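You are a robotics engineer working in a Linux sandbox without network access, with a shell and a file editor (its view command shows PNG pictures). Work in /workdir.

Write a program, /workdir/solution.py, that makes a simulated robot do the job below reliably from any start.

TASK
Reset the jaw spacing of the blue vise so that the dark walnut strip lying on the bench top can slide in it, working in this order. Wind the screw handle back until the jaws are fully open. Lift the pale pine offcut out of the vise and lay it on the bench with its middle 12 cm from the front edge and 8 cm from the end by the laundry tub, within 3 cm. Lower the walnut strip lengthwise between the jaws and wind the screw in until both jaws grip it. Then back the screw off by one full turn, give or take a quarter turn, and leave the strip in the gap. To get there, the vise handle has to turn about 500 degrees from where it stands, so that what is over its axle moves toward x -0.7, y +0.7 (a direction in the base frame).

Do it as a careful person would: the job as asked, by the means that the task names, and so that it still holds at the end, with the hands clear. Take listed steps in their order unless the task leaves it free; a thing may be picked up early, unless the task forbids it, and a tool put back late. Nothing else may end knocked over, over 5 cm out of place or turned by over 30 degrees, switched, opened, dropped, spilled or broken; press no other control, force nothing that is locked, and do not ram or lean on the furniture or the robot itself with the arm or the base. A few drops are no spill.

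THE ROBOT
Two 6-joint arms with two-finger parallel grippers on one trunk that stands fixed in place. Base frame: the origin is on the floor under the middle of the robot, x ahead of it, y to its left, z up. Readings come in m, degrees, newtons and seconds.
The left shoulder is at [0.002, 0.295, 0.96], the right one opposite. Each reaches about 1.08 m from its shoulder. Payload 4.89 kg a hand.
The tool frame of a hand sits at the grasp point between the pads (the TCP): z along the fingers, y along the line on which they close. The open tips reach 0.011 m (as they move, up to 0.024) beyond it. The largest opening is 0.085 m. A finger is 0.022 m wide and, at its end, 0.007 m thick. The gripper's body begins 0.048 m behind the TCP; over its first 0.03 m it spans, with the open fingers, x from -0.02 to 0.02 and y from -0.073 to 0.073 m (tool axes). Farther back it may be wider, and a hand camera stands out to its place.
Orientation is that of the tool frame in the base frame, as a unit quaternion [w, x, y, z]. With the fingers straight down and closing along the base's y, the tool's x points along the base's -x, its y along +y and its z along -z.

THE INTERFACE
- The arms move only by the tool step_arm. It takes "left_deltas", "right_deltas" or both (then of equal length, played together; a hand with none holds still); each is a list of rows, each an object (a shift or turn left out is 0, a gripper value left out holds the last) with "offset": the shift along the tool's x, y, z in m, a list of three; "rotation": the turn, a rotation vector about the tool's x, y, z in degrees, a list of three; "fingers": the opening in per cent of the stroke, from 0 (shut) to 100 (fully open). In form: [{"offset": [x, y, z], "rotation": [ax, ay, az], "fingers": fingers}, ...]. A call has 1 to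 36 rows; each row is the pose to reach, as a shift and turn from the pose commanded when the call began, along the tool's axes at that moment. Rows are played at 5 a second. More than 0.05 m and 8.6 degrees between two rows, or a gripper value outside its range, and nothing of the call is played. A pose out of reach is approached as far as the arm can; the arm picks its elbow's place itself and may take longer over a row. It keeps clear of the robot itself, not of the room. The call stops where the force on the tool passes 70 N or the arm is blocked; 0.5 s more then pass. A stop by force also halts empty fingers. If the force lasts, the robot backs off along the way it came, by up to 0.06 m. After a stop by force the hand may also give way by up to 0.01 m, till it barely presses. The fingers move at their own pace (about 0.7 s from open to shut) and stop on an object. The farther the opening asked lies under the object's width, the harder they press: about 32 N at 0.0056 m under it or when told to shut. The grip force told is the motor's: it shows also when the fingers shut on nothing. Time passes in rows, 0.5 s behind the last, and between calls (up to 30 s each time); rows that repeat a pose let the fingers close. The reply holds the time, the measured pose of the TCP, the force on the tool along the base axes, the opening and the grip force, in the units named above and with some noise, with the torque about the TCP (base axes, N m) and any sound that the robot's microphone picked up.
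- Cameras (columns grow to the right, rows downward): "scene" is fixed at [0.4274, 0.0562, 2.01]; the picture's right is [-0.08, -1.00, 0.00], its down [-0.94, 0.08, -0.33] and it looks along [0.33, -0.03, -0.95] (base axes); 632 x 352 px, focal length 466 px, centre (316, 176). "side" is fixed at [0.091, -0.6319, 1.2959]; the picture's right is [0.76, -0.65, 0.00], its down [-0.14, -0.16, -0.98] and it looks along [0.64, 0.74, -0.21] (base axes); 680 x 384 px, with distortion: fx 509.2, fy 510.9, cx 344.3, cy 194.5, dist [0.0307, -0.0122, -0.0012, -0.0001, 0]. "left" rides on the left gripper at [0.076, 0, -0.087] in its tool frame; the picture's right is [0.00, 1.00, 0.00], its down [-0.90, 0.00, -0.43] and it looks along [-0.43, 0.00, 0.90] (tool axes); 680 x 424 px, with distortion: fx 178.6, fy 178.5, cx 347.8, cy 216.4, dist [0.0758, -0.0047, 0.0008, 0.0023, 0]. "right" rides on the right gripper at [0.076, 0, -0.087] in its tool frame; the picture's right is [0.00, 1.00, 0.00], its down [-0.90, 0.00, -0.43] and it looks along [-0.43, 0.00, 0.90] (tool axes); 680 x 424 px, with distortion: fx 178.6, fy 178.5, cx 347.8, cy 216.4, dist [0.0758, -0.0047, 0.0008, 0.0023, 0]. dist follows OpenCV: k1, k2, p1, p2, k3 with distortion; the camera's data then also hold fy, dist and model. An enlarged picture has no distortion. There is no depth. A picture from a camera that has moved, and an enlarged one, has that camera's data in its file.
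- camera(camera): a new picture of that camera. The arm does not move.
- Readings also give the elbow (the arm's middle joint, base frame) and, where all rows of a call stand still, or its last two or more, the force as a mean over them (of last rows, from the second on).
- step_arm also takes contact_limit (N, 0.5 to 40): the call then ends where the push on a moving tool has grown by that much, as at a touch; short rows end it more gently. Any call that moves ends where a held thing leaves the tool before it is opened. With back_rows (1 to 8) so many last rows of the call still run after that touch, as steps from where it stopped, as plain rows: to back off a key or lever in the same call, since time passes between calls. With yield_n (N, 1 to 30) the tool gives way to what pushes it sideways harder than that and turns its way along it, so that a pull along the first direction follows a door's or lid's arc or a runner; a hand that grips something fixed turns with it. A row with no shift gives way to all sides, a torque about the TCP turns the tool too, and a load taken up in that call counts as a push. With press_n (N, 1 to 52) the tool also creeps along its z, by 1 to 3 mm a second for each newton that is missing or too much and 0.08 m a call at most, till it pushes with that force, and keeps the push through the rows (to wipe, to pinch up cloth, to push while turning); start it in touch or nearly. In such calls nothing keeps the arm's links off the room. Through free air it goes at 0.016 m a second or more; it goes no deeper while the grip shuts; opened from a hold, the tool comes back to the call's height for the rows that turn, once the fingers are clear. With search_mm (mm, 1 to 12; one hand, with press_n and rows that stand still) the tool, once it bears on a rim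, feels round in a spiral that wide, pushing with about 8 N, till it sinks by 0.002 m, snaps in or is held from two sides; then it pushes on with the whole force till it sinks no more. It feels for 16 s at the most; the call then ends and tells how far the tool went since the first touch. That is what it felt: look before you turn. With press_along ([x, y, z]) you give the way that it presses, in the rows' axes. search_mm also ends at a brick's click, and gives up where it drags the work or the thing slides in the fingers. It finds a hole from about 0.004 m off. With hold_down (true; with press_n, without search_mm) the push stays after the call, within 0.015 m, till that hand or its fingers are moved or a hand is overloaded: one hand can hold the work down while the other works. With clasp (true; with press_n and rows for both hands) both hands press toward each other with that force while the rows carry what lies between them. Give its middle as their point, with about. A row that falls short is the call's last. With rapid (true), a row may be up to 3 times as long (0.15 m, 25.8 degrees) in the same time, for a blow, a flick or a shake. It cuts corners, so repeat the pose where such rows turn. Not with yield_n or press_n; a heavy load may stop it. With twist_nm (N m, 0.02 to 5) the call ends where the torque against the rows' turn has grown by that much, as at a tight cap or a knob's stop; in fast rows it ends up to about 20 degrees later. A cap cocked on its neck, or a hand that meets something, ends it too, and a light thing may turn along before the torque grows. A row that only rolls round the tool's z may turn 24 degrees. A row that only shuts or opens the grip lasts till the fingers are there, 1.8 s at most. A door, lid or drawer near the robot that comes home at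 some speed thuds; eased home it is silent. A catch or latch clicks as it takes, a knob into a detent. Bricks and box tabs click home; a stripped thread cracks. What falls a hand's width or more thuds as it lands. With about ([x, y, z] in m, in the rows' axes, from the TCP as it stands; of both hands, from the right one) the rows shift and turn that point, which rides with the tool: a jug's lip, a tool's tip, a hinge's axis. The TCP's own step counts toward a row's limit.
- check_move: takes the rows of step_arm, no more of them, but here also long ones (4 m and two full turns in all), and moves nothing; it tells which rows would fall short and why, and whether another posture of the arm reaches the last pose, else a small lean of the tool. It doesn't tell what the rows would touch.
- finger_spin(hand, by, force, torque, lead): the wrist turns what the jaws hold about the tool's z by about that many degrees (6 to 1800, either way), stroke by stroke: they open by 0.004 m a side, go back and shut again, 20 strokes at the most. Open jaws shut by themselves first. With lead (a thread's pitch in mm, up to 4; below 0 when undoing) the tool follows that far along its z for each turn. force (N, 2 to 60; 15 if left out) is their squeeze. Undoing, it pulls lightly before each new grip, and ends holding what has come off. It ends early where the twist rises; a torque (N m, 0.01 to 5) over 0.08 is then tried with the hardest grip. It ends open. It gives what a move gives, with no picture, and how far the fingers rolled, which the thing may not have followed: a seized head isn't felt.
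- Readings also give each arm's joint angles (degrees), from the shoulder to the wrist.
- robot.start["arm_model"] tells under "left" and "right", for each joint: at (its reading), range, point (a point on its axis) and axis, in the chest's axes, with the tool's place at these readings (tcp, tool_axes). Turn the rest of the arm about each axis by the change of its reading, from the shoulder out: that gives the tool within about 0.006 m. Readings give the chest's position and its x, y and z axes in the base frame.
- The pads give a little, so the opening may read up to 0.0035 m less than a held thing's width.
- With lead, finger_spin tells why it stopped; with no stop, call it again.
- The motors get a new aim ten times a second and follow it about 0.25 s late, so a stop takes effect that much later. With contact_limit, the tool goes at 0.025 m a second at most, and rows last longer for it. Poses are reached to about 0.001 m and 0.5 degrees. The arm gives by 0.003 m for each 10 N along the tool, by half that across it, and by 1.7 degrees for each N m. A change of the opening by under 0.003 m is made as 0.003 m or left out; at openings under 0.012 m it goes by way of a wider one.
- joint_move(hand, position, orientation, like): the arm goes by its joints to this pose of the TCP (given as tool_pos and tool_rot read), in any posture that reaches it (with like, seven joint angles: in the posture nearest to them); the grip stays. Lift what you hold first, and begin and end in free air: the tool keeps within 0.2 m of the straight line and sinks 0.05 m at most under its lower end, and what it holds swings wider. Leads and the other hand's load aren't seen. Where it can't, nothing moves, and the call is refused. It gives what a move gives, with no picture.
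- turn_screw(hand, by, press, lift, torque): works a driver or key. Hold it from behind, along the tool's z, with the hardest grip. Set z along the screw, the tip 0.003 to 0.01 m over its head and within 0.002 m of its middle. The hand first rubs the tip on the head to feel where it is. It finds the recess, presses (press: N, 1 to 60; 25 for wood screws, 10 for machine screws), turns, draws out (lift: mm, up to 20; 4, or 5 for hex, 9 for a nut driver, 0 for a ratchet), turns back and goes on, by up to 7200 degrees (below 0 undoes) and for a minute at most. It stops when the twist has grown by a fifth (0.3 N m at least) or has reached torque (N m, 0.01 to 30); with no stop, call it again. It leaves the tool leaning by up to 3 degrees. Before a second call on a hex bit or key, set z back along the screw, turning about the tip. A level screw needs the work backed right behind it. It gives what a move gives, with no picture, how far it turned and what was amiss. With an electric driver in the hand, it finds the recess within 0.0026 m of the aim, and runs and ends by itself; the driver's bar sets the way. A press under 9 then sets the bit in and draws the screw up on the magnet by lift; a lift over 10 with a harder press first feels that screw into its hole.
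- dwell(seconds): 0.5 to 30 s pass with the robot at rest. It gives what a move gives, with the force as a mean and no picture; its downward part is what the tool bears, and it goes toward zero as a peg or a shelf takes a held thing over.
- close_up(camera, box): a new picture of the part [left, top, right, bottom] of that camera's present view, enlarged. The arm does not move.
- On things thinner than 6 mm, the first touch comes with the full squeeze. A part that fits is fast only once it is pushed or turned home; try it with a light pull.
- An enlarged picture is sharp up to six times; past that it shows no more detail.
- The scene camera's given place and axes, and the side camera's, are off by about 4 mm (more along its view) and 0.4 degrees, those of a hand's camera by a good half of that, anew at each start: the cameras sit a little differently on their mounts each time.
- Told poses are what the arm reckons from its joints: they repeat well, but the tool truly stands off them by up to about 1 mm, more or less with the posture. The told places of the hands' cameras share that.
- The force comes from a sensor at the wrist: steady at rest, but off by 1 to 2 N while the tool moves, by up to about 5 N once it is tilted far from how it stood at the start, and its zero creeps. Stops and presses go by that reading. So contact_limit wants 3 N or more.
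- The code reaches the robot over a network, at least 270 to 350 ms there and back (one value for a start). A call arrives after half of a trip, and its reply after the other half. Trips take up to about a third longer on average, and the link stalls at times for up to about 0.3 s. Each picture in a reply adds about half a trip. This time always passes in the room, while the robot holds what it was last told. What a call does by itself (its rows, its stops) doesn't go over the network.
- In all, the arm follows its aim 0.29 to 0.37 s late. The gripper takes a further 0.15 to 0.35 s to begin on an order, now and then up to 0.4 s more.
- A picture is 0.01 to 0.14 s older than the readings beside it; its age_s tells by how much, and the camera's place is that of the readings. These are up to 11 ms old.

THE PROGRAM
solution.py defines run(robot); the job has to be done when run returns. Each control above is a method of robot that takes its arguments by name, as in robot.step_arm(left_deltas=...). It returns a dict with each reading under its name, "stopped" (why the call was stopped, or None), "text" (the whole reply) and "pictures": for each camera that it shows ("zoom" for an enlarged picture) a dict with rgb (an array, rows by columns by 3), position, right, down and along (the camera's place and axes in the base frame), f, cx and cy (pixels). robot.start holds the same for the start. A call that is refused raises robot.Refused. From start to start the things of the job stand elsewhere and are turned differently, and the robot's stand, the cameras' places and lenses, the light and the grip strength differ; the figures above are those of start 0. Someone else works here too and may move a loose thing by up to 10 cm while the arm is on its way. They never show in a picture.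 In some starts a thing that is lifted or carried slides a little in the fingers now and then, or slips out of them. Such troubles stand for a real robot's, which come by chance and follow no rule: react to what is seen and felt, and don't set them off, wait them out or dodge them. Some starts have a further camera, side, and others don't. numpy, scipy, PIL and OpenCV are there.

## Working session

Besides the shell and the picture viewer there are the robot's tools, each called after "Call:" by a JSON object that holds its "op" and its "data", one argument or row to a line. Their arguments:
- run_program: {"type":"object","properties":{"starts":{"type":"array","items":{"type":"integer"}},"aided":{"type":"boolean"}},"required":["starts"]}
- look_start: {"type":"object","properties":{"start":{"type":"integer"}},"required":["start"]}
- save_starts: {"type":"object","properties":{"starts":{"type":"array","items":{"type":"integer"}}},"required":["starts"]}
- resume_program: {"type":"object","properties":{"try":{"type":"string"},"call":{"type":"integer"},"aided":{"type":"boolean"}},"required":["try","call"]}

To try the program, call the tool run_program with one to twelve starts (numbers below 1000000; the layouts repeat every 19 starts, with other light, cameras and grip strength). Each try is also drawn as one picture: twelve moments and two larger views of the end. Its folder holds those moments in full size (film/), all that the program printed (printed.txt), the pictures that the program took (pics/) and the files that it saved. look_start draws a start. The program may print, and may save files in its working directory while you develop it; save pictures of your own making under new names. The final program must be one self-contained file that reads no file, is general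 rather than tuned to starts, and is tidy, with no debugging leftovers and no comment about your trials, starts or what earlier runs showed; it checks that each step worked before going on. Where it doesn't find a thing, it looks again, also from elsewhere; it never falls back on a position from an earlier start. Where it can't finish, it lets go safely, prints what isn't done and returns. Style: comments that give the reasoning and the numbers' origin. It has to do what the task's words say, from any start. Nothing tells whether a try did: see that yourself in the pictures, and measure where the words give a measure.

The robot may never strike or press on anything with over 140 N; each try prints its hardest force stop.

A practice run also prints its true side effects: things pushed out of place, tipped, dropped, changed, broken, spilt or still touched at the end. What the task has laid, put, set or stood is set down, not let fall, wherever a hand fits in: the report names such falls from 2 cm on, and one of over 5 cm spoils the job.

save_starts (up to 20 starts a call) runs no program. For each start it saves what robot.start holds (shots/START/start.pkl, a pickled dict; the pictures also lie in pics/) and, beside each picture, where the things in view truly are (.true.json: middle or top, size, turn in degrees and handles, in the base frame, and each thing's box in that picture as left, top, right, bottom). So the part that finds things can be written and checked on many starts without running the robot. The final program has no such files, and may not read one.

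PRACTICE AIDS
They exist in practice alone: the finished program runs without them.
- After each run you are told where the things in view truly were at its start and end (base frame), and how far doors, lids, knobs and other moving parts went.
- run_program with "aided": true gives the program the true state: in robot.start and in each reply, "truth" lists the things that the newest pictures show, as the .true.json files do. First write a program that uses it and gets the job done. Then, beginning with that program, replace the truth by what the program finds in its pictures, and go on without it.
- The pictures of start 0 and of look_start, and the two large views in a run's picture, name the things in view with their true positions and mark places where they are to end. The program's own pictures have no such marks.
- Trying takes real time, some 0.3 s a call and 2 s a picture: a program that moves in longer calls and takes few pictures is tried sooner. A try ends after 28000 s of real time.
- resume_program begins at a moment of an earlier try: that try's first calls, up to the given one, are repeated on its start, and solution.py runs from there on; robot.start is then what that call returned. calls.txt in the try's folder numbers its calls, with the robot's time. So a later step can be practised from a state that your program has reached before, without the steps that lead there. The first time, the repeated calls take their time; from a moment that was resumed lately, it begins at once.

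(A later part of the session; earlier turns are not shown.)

Call:
{"op": "run_program", "data": {
  "starts": [300,306,308,309,203,201],
  "aided": true
}}

```text
start 300: the program ran to its end; ended at 307 s after 117 calls; force stops 0; side effects: none; picture: runs/039_start300/film.png
truly, at the start (base frame, m): vise handle middle [0.813, -0.161, 0.96], turned to 499.8 degrees (shut 0.0, open 2820.0); pine offcut middle [0.887, -0.103, 1.03], turned 135.0 degrees; machine bench front top [1.86, -0.969, 0.9], turned 135.0 degrees; walnut offcut middle [1.041, 0.161, 0.919], turned 91.0 degrees
truly, at the end (base frame, m): vise handle middle [0.826, -0.186, 0.97], turned to 0.0 degrees (shut 0.0, open 2820.0); pine offcut middle [0.826, 0.075, 0.93], turned 75.0 degrees; machine bench front top [1.86, -0.969, 0.9], turned 135.0 degrees; walnut offcut middle [0.88, -0.104, 1.019], turned 135.0 degrees; vise jaws top [0.884, -0.106, 1.0], turned -45.0 degrees
truly, parts that move: vise handle turns from 0 (shut) to 2820 (open) degrees: 499.8 at the start, -0 to 500 on the way, 0 at the end; vise jaw slides from 0 (shut) to 47 (open) mm: 8.3 at the start, -0 to 8.3 on the way, 0 at the end; second caliper slider slides from 0 (shut) to 130 (open) mm: -0 at the start, -0 to -0 on the way, -0 at the end; air filter fan turns from 0 (shut) to 360 (open) degrees: -0 at the start, -0 to -0 on the way, -0 at the end; third adjustable wrench jaw slides from 0 (shut) to 27 (open) mm: 0 at the start, 0 to 0 on the way, 0 at the end
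65, 0.0], [0, 0.11, 0.0], [90, -0.051, 0.6], [90, 0.049, 0.0], [90, 0.054, 0.0], [90, 0.099, 0.0]] 1.3s
   [17] find walnut (-0.078 0.277 -0.051 h-44.1 p-0.0) ERR [ -0.0  -0.2  -1.5] [ -0.0  -0.0  -0.1] tilt 0 [[0, -0.051, 0.9]] 0.5s
   [18] find pine (-0.169 0.064 -0.040 h-59.9 p0.0) ERR [  0.6  -0.0  -1.5] [  0.0   0.0   0.1] tilt 0 [[0, -0.04, 0.96]] 0.7s
   [18] find walnut (-0.077 0.278 -0.051 h-44.1 p-0.0) ERR [  0.1   1.0  -1.5] [ -0.0  -0.0  -0.0] tilt 0 [[0, -0.051, 0.85]] 0.5s
== seat_walnut
   [19] find pine False [[0, -0.04, 0.69], [0, 0.06, 0.0], [0, 0.065, 0.0], [0, 0.11, 0.0], [90, -0.051, 0.35], [90, 0.049, 0.0], [90, 0.054, 0.0], [90, 0.099, 0.0]] 1.3s
   [19] find walnut (-0.077 0.277 -0.051 h-44.0 p-0.0) ERR [  0.8  -0.3  -1.5] [ -0.0  -0.0   0.0] tilt 0 [[0, -0.051, 0.92]] 0.5s
   [20] find walnut (-0.078 0.276 -0.051 h-43.5 p0.0) ERR [  0.1  -1.5  -1.5] [  0.0   0.0   0.5] tilt 0 [[0, -0.051, 0.9]] 0.5s
   stop left stopped in row 7 (left hand): the force on the tool changed by as much as was asked; the commanded pose now lies on the row's line, as far along as the tool got
 draw_in
   [21] find pine False [[0, -0.04, 0.63], [0, 0.06, 0.0], [0, 0.065, 0.0], [0, 0.11, 0.0], [90, -0.051, 0.61], [90, 0.049, 0.0], [90, 0.054, 0.0], [90, 0.099, 0.0]] 1.2s
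   [21] find walnut (-0.125 0.266 -0.051 h-39.0 p-0.0) ERR [  0.6  -0.1  -1.5] [  0.0  -0.0   0.0] tilt 0 [[0, -0.051, 0.9]] 0.4s
   [22] find walnut (-0.126 0.265 -0.051 h-38.6 p-0.0) ERR [ -0.2  -1.1  -1.5] [  0.0  -0.0   0.4] tilt 0 [[0, -0.051, 0.82]] 0.4s
   [23] find walnut (-0.126 0.266 -0.051 h-38.8 p-0.0) ERR [ -0.1  -0.8  -1.5] [ -0.0  -0.0   0.3] tilt 0 [[0, -0.051, 0.88]] 0.4s
 pick walnut True width 0.0381 grip [-86.0   0.8  19.0] [151.7  -0.5  96.6]
   [24] slip walnut [0. 0.] (-0.180 0.227 0.159 h-38.6 p0.0) ERR [  1.2   0.1  -1.1] [ -0.0  -0.0   0.4] tilt 0 [["slip", 0.86, 0.86, 16]] 0.7s
   [25] slip walnut [0. 0.] (-0.004 -0.025 0.145 h0.0 p0.0) ERR [  1.0   0.0  -1.5] [ -0.3   0.0   0.1] tilt 0 [["slip", 0.95, 0.95, 21]] 0.9s
 carry (-0.004 -0.025 0.049 h-0.0 p-0.0) 1.7s
 lower True [  0.5   0.3  -0.2] [  0.3  -0.9   0.0]
 put True
   [26] find pine False [[0, -0.04, 0.69], [0, 0.06, 0.0], [0, 0.065, 0.0], [0, 0.11, 0.0], [90, -0.051, 0.61], [90, 0.049, 0.0], [90, 0.054, 0.0], [90, 0.099, 0.0]] 1.3s
   [26] find walnut (-0.004 -0.025 0.049 h-0.6 p0.0) ERR [  0.6  -0.9  -1.5] [ -0.0   0.0  -0.5] tilt 0 [[0, 0.049, 0.86]] 0.5s
== stand_down
peak MB 187.42 cpu 35.125202745

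start 306: the program ran to its end; ended at 306 s after 116 calls; force stops 0; side effects: none; picture: runs/039_start306/film.png
truly, at the start (base frame, m): vise handle middle [0.813, -0.161, 0.96], turned to 499.8 degrees (shut 0.0, open 2820.0); pine offcut middle [0.887, -0.103, 1.03], turned 135.0 degrees; machine bench front top [1.86, -0.969, 0.9], turned 135.0 degrees; walnut offcut middle [1.027, 0.104, 0.919], turned 135.0 degrees
truly, at the end (base frame, m): vise handle middle [0.826, -0.186, 0.97], turned to 0.0 degrees (shut 0.0, open 2820.0); pine offcut middle [0.828, 0.076, 0.93], turned 75.0 degrees; machine bench front top [1.86, -0.969, 0.9], turned 135.0 degrees; walnut offcut middle [0.874, -0.1, 1.019], turned 134.0 degrees; vise jaws top [0.884, -0.106, 1.0], turned -45.0 degrees
truly, parts that move: vise handle turns from 0 (shut) to 2820 (open) degrees: 499.8 at the start, -0 to 499.8 on the way, 0 at the end; vise jaw slides from 0 (shut) to 47 (open) mm: 8.3 at the start, -0 to 8.3 on the way, 0 at the end; third adjustable wrench jaw slides from 0 (shut) to 27 (open) mm: 0 at the start, 0 to 0 on the way, 0 at the end; second caliper slider slides from 0 (shut) to 130 (open) mm: -0 at the start, -0 to -0 on the way, -0 at the end; air filter fan turns from 0 (shut) to 360 (open) degrees: -0 at the start, -0 to -0 on the way, -0 at the end; air filter speed dial turns from 0 (shut) to 120 (open) degrees: -0 at the start, -0 to -0 on the way, -0 at the end
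.0], [90, -0.051, 0.34], [90, 0.049, 0.0], [90, 0.054, 0.0], [90, 0.099, 0.0]] 1.7s
   [18] find walnut (-0.085 0.199 -0.051 h5.5 p0.0) ERR [ -0.2  -0.2  -0.4] [  0.0   0.0   0.6] tilt 0 [[0, -0.051, 0.91]] 0.5s
   [19] find pine (-0.167 0.065 -0.040 h-60.2 p0.0) ERR [  0.8   0.4  -0.4] [  0.0   0.0  -0.1] tilt 0 [[0, -0.04, 0.93]] 0.7s
   [19] find walnut (-0.085 0.200 -0.051 h5.4 p0.0) ERR [ -0.2   0.8  -0.4] [  0.0   0.0   0.5] tilt 0 [[0, -0.051, 0.82]] 0.5s
   [20] find pine (-0.168 0.066 -0.040 h-60.5 p0.0) ERR [  0.2   0.3  -0.4] [ -0.0   0.0  -0.3] tilt 0 [[0, -0.04, 0.9]] 0.7s
   [20] find walnut (-0.086 0.199 -0.051 h4.8 p0.0) ERR [ -0.9  -0.1  -0.4] [  0.0   0.0  -0.1] tilt 0 [[0, -0.051, 0.89]] 0.5s
   [21] find pine False [[0, -0.04, 0.57], [0, 0.06, 0.0], [0, 0.065, 0.0], [0, 0.11, 0.02], [90, -0.051, 0.64], [90, 0.049, 0.0], [90, 0.054, 0.0], [90, 0.099, 0.0]] 2.2s
   [21] find walnut (-0.086 0.199 -0.051 h6.5 p0.0) ERR [ -0.9  -0.2  -0.4] [  0.0   0.0   1.7] tilt 0 [[0, -0.051, 0.79]] 0.5s
   [22] find pine (-0.167 0.066 -0.040 h-60.0 p0.0) ERR [  0.3   0.5  -0.4] [ -0.0   0.0   0.1] tilt 0 [[0, -0.04, 0.95]] 0.6s
   [22] find walnut (-0.086 0.199 -0.051 h5.6 p0.0) ERR [ -1.3  -0.2  -0.4] [  0.0   0.0   0.7] tilt 0 [[0, -0.051, 0.87]] 0.5s
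   [22] find walnut (-0.086 0.199 -0.051 h5.2 p0.0) ERR [ -1.0  -0.0  -0.4] [  0.0   0.0   0.3] tilt 0 [[0, -0.051, 0.83], [0, 0.049, 0.0], [0, 0.054, 0.0], [0, 0.099, 0.0], [0, 0.03, 0.73]] 8.3s
   [23] find walnut (-0.085 0.199 -0.051 h5.5 p0.0) ERR [ -0.4  -0.7  -0.4] [  0.0   0.0   0.6] tilt 0 [[0, -0.051, 0.92]] 0.5s
   [24] find walnut (-0.085 0.199 -0.051 h5.4 p0.0) ERR [  0.3  -0.3  -0.4] [ -0.0   0.0   0.5] tilt 0 [[0, -0.051, 0.83]] 0.4s
 pick walnut True width 0.0380 grip [-72.0   0.3  10.0] [-177.2   0.2 -31.3]
   [25] slip walnut [0. 0.] (-0.097 0.194 0.159 h5.5 p0.1) ERR [ -1.0   0.8  -0.5] [  0.0   0.1   0.6] tilt 0 [["slip", 0.87, 0.87, 30]] 1.2s
   [26] slip walnut [0. 0.] (-0.013 -0.025 0.145 h0.1 p-0.2) ERR [ -1.0   0.9  -0.3] [ -0.0  -0.2   0.2] tilt 0 [["slip", 0.92, 0.92, 17]] 1.2s
 carry (-0.012 -0.025 0.049 h0.0 p-0.0) 2.5s
 lower True [  0.2  -0.9  -0.1] [  0.0  -0.7  -0.4]
 put True
   [27] find pine (-0.167 0.065 -0.040 h-60.4 p-0.0) ERR [  1.1   0.8  -0.4] [  0.0  -0.0  -0.2] tilt 0 [[0, -0.04, 0.76]] 0.6s
   [27] find walnut (-0.010 -0.026 0.049 h0.0 p-0.0) ERR [  0.8   0.9  -0.4] [ -0.0  -0.0   1.2] tilt 0 [[0, 0.049, 0.82]] 0.5s
== stand_down
peak MB 187.552 cpu 39.64714584

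start 308: the program ran to its end; ended at 338 s after 134 calls; force stops 0; side effects: none; picture: runs/039_start308/film.png
truly, at the start (base frame, m): vise handle middle [0.813, -0.161, 0.96], turned to 499.8 degrees (shut 0.0, open 2820.0); pine offcut middle [0.887, -0.103, 1.03], turned 135.0 degrees; walnut offcut middle [1.084, 0.166, 0.919], turned -113.0 degrees
truly, at the end (base frame, m): vise handle middle [0.826, -0.186, 0.97], turned to 0.0 degrees (shut 0.0, open 2820.0); pine offcut middle [0.829, 0.077, 0.93], turned 75.0 degrees; walnut offcut middle [0.874, -0.099, 1.019], turned 135.0 degrees; vise jaws top [0.884, -0.106, 1.0], turned -45.0 degrees
truly, parts that move: vise handle turns from 0 (shut) to 2820 (open) degrees: 499.8 at the start, -0 to 499.8 on the way, 0 at the end; vise jaw slides from 0 (shut) to 47 (open) mm: 8.3 at the start, -0 to 8.3 on the way, 0 at the end; third adjustable wrench jaw slides from 0 (shut) to 27 (open) mm: 0 at the start, 0 to 0 on the way, 0 at the end; second caliper slider slides from 0 (shut) to 130 (open) mm: -0 at the start, -0 to -0 on the way, -0 at the end; air filter fan turns from 0 (shut) to 360 (open) degrees: -0 at the start, -0 to -0 on the way, -0 at the end; air filter speed dial turns from 0 (shut) to 120 (open) degrees: -0 at the start, -0 to -0 on the way, -0 at the end
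ow 8 (left hand): the force on the tool changed by as much as was asked; the commanded pose now lies on the row's line, as far along as the tool got
 draw_in
   [20] find pine (-0.168 0.067 -0.040 h-60.1 p-0.0) ERR [  0.6  -0.5  -0.2] [ -0.0  -0.0  -0.0] tilt 0 [[0, -0.04, 0.94]] 0.6s
   [20] find walnut (-0.113 0.236 -0.051 h-96.8 p-0.0) ERR [ -0.5   0.3  -0.2] [  0.0  -0.0   0.3] tilt 0 [[0, -0.051, 0.96]] 0.5s
   [21] find walnut (-0.113 0.237 -0.051 h-96.4 p0.0) ERR [ -1.6   0.1  -0.2] [ -0.0   0.0   0.7] tilt 0 [[0, -0.051, 0.96]] 0.5s
   [22] find walnut (-0.113 0.237 -0.051 h-96.3 p0.0) ERR [ -2.0   0.0  -0.2] [ -0.0   0.0   0.8] tilt 0 [[0, -0.051, 0.95]] 0.4s
 pick walnut True width 0.0380 grip [ 86.0  -0.7  19.0] [-177.2   1.0  31.2]
   [23] slip walnut [0. 0.] (-0.170 0.210 0.143 h-96.1 p-0.1) ERR [  0.3  -1.0   0.0] [  0.1  -0.1  -0.0] tilt 0 [["slip", 0.94, 0.94, 10]] 0.5s
 INJECT no delivery
 carry (-0.114 0.236 -0.051 h-96.1 p-0.0) 0.5s
   stop left stopped in row 2 (left hand): the force on the tool changed by as much as was asked; the commanded pose now lies on the row's line, as far along as the tool got
 lower True [ -0.3  -0.6   2.6] [ -0.0   0.6   0.1]
 put True
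   [24] find pine (-0.168 0.066 -0.040 h-60.1 p-0.0) ERR [  0.9  -0.5  -0.2] [ -0.0  -0.0   0.0] tilt 0 [[0, -0.04, 0.9]] 0.6s
   [24] find walnut (-0.111 0.237 -0.051 h-98.3 p-0.0) ERR [ -0.3   0.2  -0.2] [  0.0  -0.0  -0.2] tilt 0 [[0, -0.051, 0.93]] 0.5s
   [25] find walnut (-0.111 0.239 -0.051 h-97.9 p0.0) ERR [ -1.9  -0.0  -0.2] [ -0.0   0.0   0.2] tilt 0 [[0, -0.051, 0.95]] 0.5s
   [26] find walnut (-0.111 0.239 -0.051 h-97.9 p0.0) ERR [ -1.6  -0.2  -0.2] [ -0.0   0.0   0.2] tilt 0 [[0, -0.051, 0.94]] 0.5s
 pick walnut True width 0.0380 grip [ 72.0   0.1  10.0] [-177.2   0.4  31.2]
   [27] slip walnut [0. 0.] (-0.166 0.211 0.144 h-98.0 p0.4) ERR [ -0.0  -0.7  -0.5] [  0.0   0.4   0.1] tilt 0 [["slip", 0.96, 0.96, 13]] 0.6s
   [28] slip walnut [0. 0.] (-0.012 -0.024 0.145 h-179.9 p-0.1) ERR [ -0.3  -0.4  -0.6] [  0.1  -0.1   0.2] tilt 0 [["slip", 0.81, 0.81, 17]] 0.7s
 carry (-0.012 -0.025 0.049 h180.0 p-0.0) 1.4s
 lower True [ -0.2   0.1   0.0] [  0.1   0.6   0.1]
 put True
   [29] find pine (-0.168 0.066 -0.040 h-60.1 p-0.0) ERR [  0.8  -0.5  -0.2] [ -0.0  -0.0   0.0] tilt 0 [[0, -0.04, 0.9]] 0.5s
   [29] find walnut (-0.012 -0.025 0.049 h179.7 p-0.0) ERR [  0.1  -0.2  -0.2] [  0.0  -0.0  -0.2] tilt 0 [[0, 0.049, 0.76]] 0.4s
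== stand_down
peak MB 184.404 cpu 25.81431769

start 309: the program ran to its end; ended at 304 s after 115 calls; force stops 0; side effects: none; picture: runs/039_start309/film.png
truly, at the start (base frame, m): vise handle middle [0.813, -0.161, 0.96], turned to 499.8 degrees (shut 0.0, open 2820.0); pine offcut middle [0.887, -0.103, 1.03], turned 135.0 degrees; machine bench front top [1.86, -0.969, 0.9], turned 135.0 degrees; walnut offcut middle [1.034, 0.209, 0.919], turned -129.0 degrees
truly, at the end (base frame, m): vise handle middle [0.826, -0.186, 0.97], turned to 0.0 degrees (shut 0.0, open 2820.0); pine offcut middle [0.827, 0.077, 0.93], turned 75.0 degrees; machine bench front top [1.86, -0.969, 0.9], turned 135.0 degrees; walnut offcut middle [0.883, -0.108, 1.019], turned 135.0 degrees; vise jaws top [0.884, -0.106, 1.0], turned -45.0 degrees
truly, parts that move: vise handle turns from 0 (shut) to 2820 (open) degrees: 499.8 at the start, -0 to 500 on the way, 0 at the end; vise jaw slides from 0 (shut) to 47 (open) mm: 8.3 at the start, -0 to 8.3 on the way, 0 at the end; second caliper slider slides from 0 (shut) to 130 (open) mm: -0 at the start, -0 to -0 on the way, -0 at the end; third adjustable wrench jaw slides from 0 (shut) to 27 (open) mm: 0 at the start, 0 to 0 on the way, 0 at the end; air filter fan turns from 0 (shut) to 360 (open) degrees: -0 at the start, -0 to -0 on the way, -0 at the end
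1, 0.9]] 0.5s
== seat_walnut
   [15] find pine (-0.170 0.066 -0.040 h-60.1 p-0.0) ERR [ -0.4  -1.0  -0.6] [ -0.0  -0.0   0.2] tilt 0 [[0, -0.04, 0.72]] 0.6s
   [15] find walnut (-0.118 0.307 -0.051 h-84.1 p-0.0) ERR [ -1.1  -3.1  -0.6] [ -0.0  -0.0   0.1] tilt 0 [[0, -0.051, 0.91]] 0.5s
   [16] find walnut (-0.116 0.305 -0.051 h-84.6 p-0.0) ERR [  0.5  -1.1  -0.6] [  0.0  -0.0  -0.3] tilt 0 [[0, -0.051, 0.91]] 0.5s
   [17] find walnut (-0.115 0.305 -0.051 h-84.3 p-0.0) ERR [  0.4  -0.5  -0.6] [ -0.0  -0.0  -0.0] tilt 0 [[0, -0.051, 0.87]] 0.5s
 pick walnut True width 0.0380 grip [ 86.0  -2.5  19.0] [  0.2 -130.0   0.4]
   [18] slip walnut [0. 0.] (-0.129 0.299 0.005 h-84.4 p0.1) ERR [ -0.7   0.0  -0.7] [  0.1   0.1  -0.1] tilt 0 [["slip", 0.88, 0.88, 18]] 0.9s
   [19] slip walnut [0. 0.] (-0.118 0.307 0.004 h-99.2 p-0.1) ERR [ -0.9   0.6  -0.3] [  0.2  -0.1   0.1] tilt 0 [["slip", 0.91, 0.91, 20]] 1.0s
 carry (-0.118 0.307 -0.051 h-99.1 p-0.0) 2.0s
   stop left stopped in row 12 (left hand): the force on the tool changed by as much as was asked; the commanded pose now lies on the row's line, as far along as the tool got
 lower True [ -0.6  -0.1   0.5] [  0.1   0.5   0.1]
 put True
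   [20] find pine (-0.169 0.066 -0.040 h-60.1 p-0.0) ERR [  0.0  -0.9  -0.6] [ -0.0  -0.0   0.2] tilt 0 [[0, -0.04, 0.72]] 0.6s
   [20] find walnut (-0.119 0.306 -0.051 h-98.8 p-0.0) ERR [  0.2  -0.7  -0.6] [ -0.0  -0.0   0.4] tilt 0 [[0, -0.051, 0.95]] 0.5s
   [21] find walnut (-0.118 0.308 -0.051 h-98.8 p0.0) ERR [ -1.2  -0.6  -0.6] [ -0.0   0.0   0.5] tilt 0 [[0, -0.051, 0.95]] 0.5s
   [22] find walnut (-0.119 0.308 -0.051 h-98.7 p0.0) ERR [ -1.1  -0.9  -0.6] [ -0.0   0.0   0.6] tilt 0 [[0, -0.051, 0.94]] 0.5s
 pick walnut True width 0.0380 grip [ 86.0   0.2  10.0] [-177.0   0.0  31.2]
   [23] slip walnut [0. 0.] (-0.181 0.273 0.144 h-98.8 p-0.2) ERR [ -0.3  -0.7  -0.5] [ -0.3  -0.2   0.5] tilt 0 [["slip", 0.73, 0.73, 10]] 0.5s
   [24] slip walnut [0. 0.] (0.001 -0.024 0.144 h-179.7 p-0.2) ERR [ -0.3  -0.7  -0.7] [  0.0  -0.2   0.6] tilt 0 [["slip", 0.83, 0.83, 13]] 0.6s
 carry (0.000 -0.024 0.049 h180.0 p-0.0) 1.1s
 lower True [ -0.5   0.3   0.4] [ -0.1   1.1  -0.1]
 put True
   [25] find pine (-0.170 0.066 -0.040 h-60.1 p-0.0) ERR [ -0.3  -1.0  -0.6] [  0.0  -0.0   0.1] tilt 0 [[0, -0.04, 0.71]] 0.6s
   [25] find walnut (0.000 -0.025 0.049 h-179.8 p-0.0) ERR [  1.1  -0.8  -0.6] [  0.0  -0.0   0.5] tilt 0 [[0, 0.049, 0.91]] 0.5s
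== stand_down
peak MB 187.636 cpu 21.945178803

start 203: the program ran to its end; ended at 313 s after 124 calls; force stops 0; side effects: none; picture: runs/039_start203/film.png
truly, at the start (base frame, m): vise handle middle [0.813, -0.161, 0.96], turned to 499.8 degrees (shut 0.0, open 2820.0); pine offcut middle [0.892, -0.108, 1.03], turned 135.0 degrees; machine bench front top [1.86, -0.969, 0.9], turned 135.0 degrees; walnut offcut middle [1.048, 0.137, 0.919], turned -65.0 degrees
truly, at the end (base frame, m): vise handle middle [0.826, -0.186, 0.97], turned to 0.0 degrees (shut 0.0, open 2820.0); pine offcut middle [0.828, 0.077, 0.93], turned 75.0 degrees; machine bench front top [1.86, -0.969, 0.9], turned 135.0 degrees; walnut offcut middle [0.881, -0.105, 1.019], turned -45.0 degrees; vise jaws top [0.884, -0.106, 1.0], turned -45.0 degrees
truly, parts that move: vise handle turns from 0 (shut) to 2820 (open) degrees: 499.8 at the start, -0 to 499.8 on the way, 0 at the end; vise jaw slides from 0 (shut) to 47 (open) mm: 8.3 at the start, -0 to 8.3 on the way, 0 at the end; second caliper slider slides from 0 (shut) to 130 (open) mm: -0 at the start, -0 to -0 on the way, -0 at the end; third adjustable wrench jaw slides from 0 (shut) to 27 (open) mm: 0 at the start, 0 to 0 on the way, 0 at the end; air filter fan turns from 0 (shut) to 360 (open) degrees: -0 at the start, -0 to -0 on the way, -0 at the end; air filter speed dial turns from 0 (shut) to 120 (open) degrees: -0 at the start, -0 to -0 on the way, -0 at the end
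.04, 0.71]] 0.6s
   [17] find walnut (-0.055 0.266 -0.051 h-20.5 p-0.0) ERR [ -0.8   1.2  -0.7] [  0.0  -0.0  -0.3] tilt 0 [[0, -0.051, 0.93]] 0.5s
== seat_walnut
   [18] find pine (-0.169 0.067 -0.040 h-60.3 p-0.0) ERR [ -0.2  -0.1  -0.7] [ -0.0  -0.0  -0.1] tilt 0 [[0, -0.04, 0.73]] 0.6s
   [18] find walnut (-0.055 0.266 -0.051 h-20.4 p-0.0) ERR [ -0.8   1.2  -0.7] [  0.0  -0.0  -0.2] tilt 0 [[0, -0.051, 0.93]] 0.5s
   [19] find walnut (-0.055 0.264 -0.051 h-20.0 p-0.0) ERR [ -0.4  -0.2  -0.7] [  0.0  -0.0   0.2] tilt 0 [[0, -0.051, 0.96]] 0.5s
   [20] find walnut (-0.055 0.264 -0.051 h-20.0 p0.0) ERR [ -0.0   0.0  -0.7] [  0.0   0.0   0.2] tilt 0 [[0, -0.051, 0.95]] 0.5s
 pick walnut True width 0.0381 grip [-86.0   2.0  19.0] [166.1  -0.6  68.8]
   [21] slip walnut [0. 0.] (-0.089 0.243 0.158 h-19.9 p0.1) ERR [ -0.9   0.6  -0.4] [ -0.0   0.1   0.3] tilt 0 [["slip", 0.92, 0.92, 20]] 0.9s
 INJECT no delivery
 carry (-0.055 0.264 -0.051 h-19.9 p-0.0) 1.0s
   stop left stopped in row 4 (left hand): the force on the tool changed by as much as was asked; the commanded pose now lies on the row's line, as far along as the tool got
 lower True [ -0.0  -0.7   0.1] [ -0.0  -0.1  -0.0]
 put True
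   [22] find pine (-0.169 0.067 -0.040 h-60.3 p-0.0) ERR [ -0.2  -0.3  -0.7] [ -0.0  -0.0  -0.1] tilt 0 [[0, -0.04, 0.74]] 0.6s
   [22] find walnut (-0.055 0.264 -0.051 h-19.8 p-0.0) ERR [ -0.8   1.0  -0.7] [  0.0  -0.0   0.4] tilt 0 [[0, -0.051, 0.92]] 0.5s
   [23] find walnut (-0.056 0.263 -0.051 h-19.6 p0.0) ERR [ -1.1   0.0  -0.7] [  0.0   0.0   0.6] tilt 0 [[0, -0.051, 0.94]] 0.5s
   [24] find walnut (-0.055 0.263 -0.051 h-19.7 p-0.0) ERR [ -0.9  -0.1  -0.7] [  0.0  -0.0   0.5] tilt 0 [[0, -0.051, 0.95]] 0.5s
 pick walnut True width 0.0381 grip [-86.0   1.2  10.0] [166.1  -0.1  68.8]
   [25] slip walnut [0. 0.] (-0.081 0.247 0.143 h-20.0 p-0.1) ERR [ -0.9   1.2  -0.6] [  0.1  -0.1   0.2] tilt 0 [["slip", 0.94, 0.94, 18]] 0.9s
   [26] slip walnut [0. 0.] (-0.003 -0.024 0.144 h0.3 p0.2) ERR [ -0.8   1.1  -0.8] [ -0.1   0.2   0.5] tilt 0 [["slip", 0.88, 0.88, 18]] 1.0s
 carry (-0.004 -0.025 0.049 h0.0 p-0.0) 2.0s
 lower True [  0.8  -0.1   0.3] [  0.1  -0.8   0.2]
 put True
   [27] find pine (-0.169 0.066 -0.040 h-60.4 p-0.0) ERR [  0.3  -0.3  -0.7] [ -0.0  -0.0  -0.2] tilt 0 [[0, -0.04, 0.72]] 0.6s
   [27] find walnut (-0.002 -0.025 0.049 h-0.6 p0.0) ERR [  0.6  -0.0  -0.7] [ -0.0   0.0  -0.4] tilt 0 [[0, 0.049, 0.82]] 0.5s
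== stand_down
peak MB 187.096 cpu 26.735140314

start 201: the program ran to its end; ended at 332 s after 118 calls; force stops 0; side effects: none; picture: runs/039_start201/film.png
truly, at the start (base frame, m): vise handle middle [0.813, -0.161, 0.96], turned to 499.8 degrees (shut 0.0, open 2820.0); pine offcut middle [0.887, -0.103, 1.03], turned 135.0 degrees; machine bench front top [1.86, -0.969, 0.9], turned 135.0 degrees; walnut offcut middle [1.073, 0.207, 0.919], turned 137.0 degrees
truly, at the end (base frame, m): vise handle middle [0.826, -0.186, 0.97], turned to 0.0 degrees (shut 0.0, open 2820.0); pine offcut middle [0.829, 0.077, 0.93], turned 75.0 degrees; machine bench front top [1.86, -0.969, 0.9], turned 135.0 degrees; walnut offcut middle [0.884, -0.107, 1.019], turned 135.0 degrees; vise jaws top [0.884, -0.106, 1.0], turned -45.0 degrees
truly, parts that move: vise handle turns from 0 (shut) to 2820 (open) degrees: 499.8 at the start, -0 to 499.8 on the way, 0 at the end; vise jaw slides from 0 (shut) to 47 (open) mm: 8.3 at the start, -0 to 8.3 on the way, 0 at the end; second caliper slider slides from 0 (shut) to 130 (open) mm: -0 at the start, -0 to -0 on the way, -0 at the end; air filter fan turns from 0 (shut) to 360 (open) degrees: -0 at the start, -0 to -0 on the way, -0 at the end; third adjustable wrench jaw slides from 0 (shut) to 27 (open) mm: 0 at the start, 0 to 0 on the way, 0 at the end; air filter speed dial turns from 0 (shut) to 120 (open) degrees: -0 at the start, -0 to -0 on the way, -0 at the end
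0.34], [90, 0.049, 0.0], [90, 0.054, 0.0], [90, 0.099, 0.0]] 1.2s
   [19] find walnut (-0.111 0.310 -0.051 h2.3 p0.0) ERR [ -0.8   0.2  -1.1] [  0.0   0.0   0.4] tilt 0 [[0, -0.051, 0.87]] 0.5s
   [20] find pine (-0.168 0.068 -0.040 h-59.9 p-0.0) ERR [ -0.3  -0.1  -1.1] [  0.0  -0.0   0.1] tilt 0 [[0, -0.04, 0.92]] 0.7s
   [20] find walnut (-0.112 0.312 -0.051 h2.0 p-0.0) ERR [ -1.3   1.6  -1.1] [ -0.0  -0.0   0.1] tilt 0 [[0, -0.051, 0.83]] 0.5s
   [21] find pine (-0.168 0.068 -0.040 h-60.1 p-0.0) ERR [ -0.1  -0.3  -1.1] [  0.0  -0.0  -0.1] tilt 0 [[0, -0.04, 0.83]] 0.6s
   [21] find walnut (-0.112 0.312 -0.051 h3.1 p-0.0) ERR [ -1.0   1.7  -1.1] [ -0.0  -0.0   1.1] tilt 0 [[0, -0.051, 0.77]] 0.5s
   [22] find pine False [[0, -0.04, 0.0], [0, 0.06, 0.0], [0, 0.065, 0.0], [0, 0.11, 0.0], [90, -0.051, 0.18], [90, 0.049, 0.0], [90, 0.054, 0.0], [90, 0.099, 0.0]] 2.2s
   [22] find walnut False [[0, -0.051, 0.89], [0, 0.049, 0.0], [0, 0.054, 0.0], [0, 0.099, 0.0]] 1.2s
   [23] find pine (-0.168 0.068 -0.040 h-60.0 p0.0) ERR [  0.1   0.3  -1.1] [  0.0   0.0   0.1] tilt 0 [[0, -0.04, 0.98]] 0.6s
   [23] find walnut (-0.111 0.310 -0.051 h2.5 p0.0) ERR [ -0.2   0.2  -1.1] [  0.0   0.0   0.6] tilt 0 [[0, -0.051, 0.95]] 0.5s
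   [23] find walnut (-0.112 0.311 -0.051 h2.6 p0.0) ERR [ -1.1   0.7  -1.1] [  0.0   0.0   0.7] tilt 0 [[0, -0.051, 0.86], [0, 0.049, 0.0], [0, 0.054, 0.0], [0, 0.099, 0.0], [0, 0.03, 0.88]] 9.5s
   [24] find walnut (-0.112 0.310 -0.051 h2.3 p0.0) ERR [ -1.3  -0.4  -1.1] [  0.0   0.0   0.4] tilt 0 [[0, -0.051, 0.89]] 0.5s
   [25] find walnut (-0.111 0.310 -0.051 h2.3 p-0.0) ERR [ -0.5  -0.4  -1.1] [ -0.0  -0.0   0.3] tilt 0 [[0, -0.051, 0.88]] 0.5s
 pick walnut True width 0.0380 grip [-86.0   1.2  10.0] [-176.9  -0.5 -31.2]
   [26] slip walnut [0. 0.] (-0.149 0.282 0.158 h2.4 p0.3) ERR [ -1.2  -0.1  -1.2] [ -0.3   0.3  -0.6] tilt 0 [["slip", 0.79, 0.79, 30]] 1.2s
   [27] slip walnut [0. 0.] (0.001 -0.024 0.145 h0.0 p-0.2) ERR [ -0.2  -0.5  -0.7] [ -0.1  -0.2   0.1] tilt 0 [["slip", 0.91, 0.91, 21]] 1.2s
 carry (-0.000 -0.024 0.049 h-0.0 p-0.0) 2.5s
 lower True [ -0.0   0.5   0.2] [ -0.2  -0.6   0.1]
 put True
   [28] find pine False [[0, -0.04, 0.63], [0, 0.06, 0.0], [0, 0.065, 0.0], [0, 0.11, 0.0], [90, -0.051, 0.56], [90, 0.049, 0.0], [90, 0.054, 0.0], [90, 0.099, 0.0]] 2.5s
   [28] find walnut (0.001 -0.024 0.049 h0.3 p0.0) ERR [  0.1  -0.3  -1.1] [ -0.0   0.0   0.4] tilt 0 [[0, 0.049, 0.84]] 0.4s
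== stand_down
peak MB 187.6 cpu 44.028405445
```

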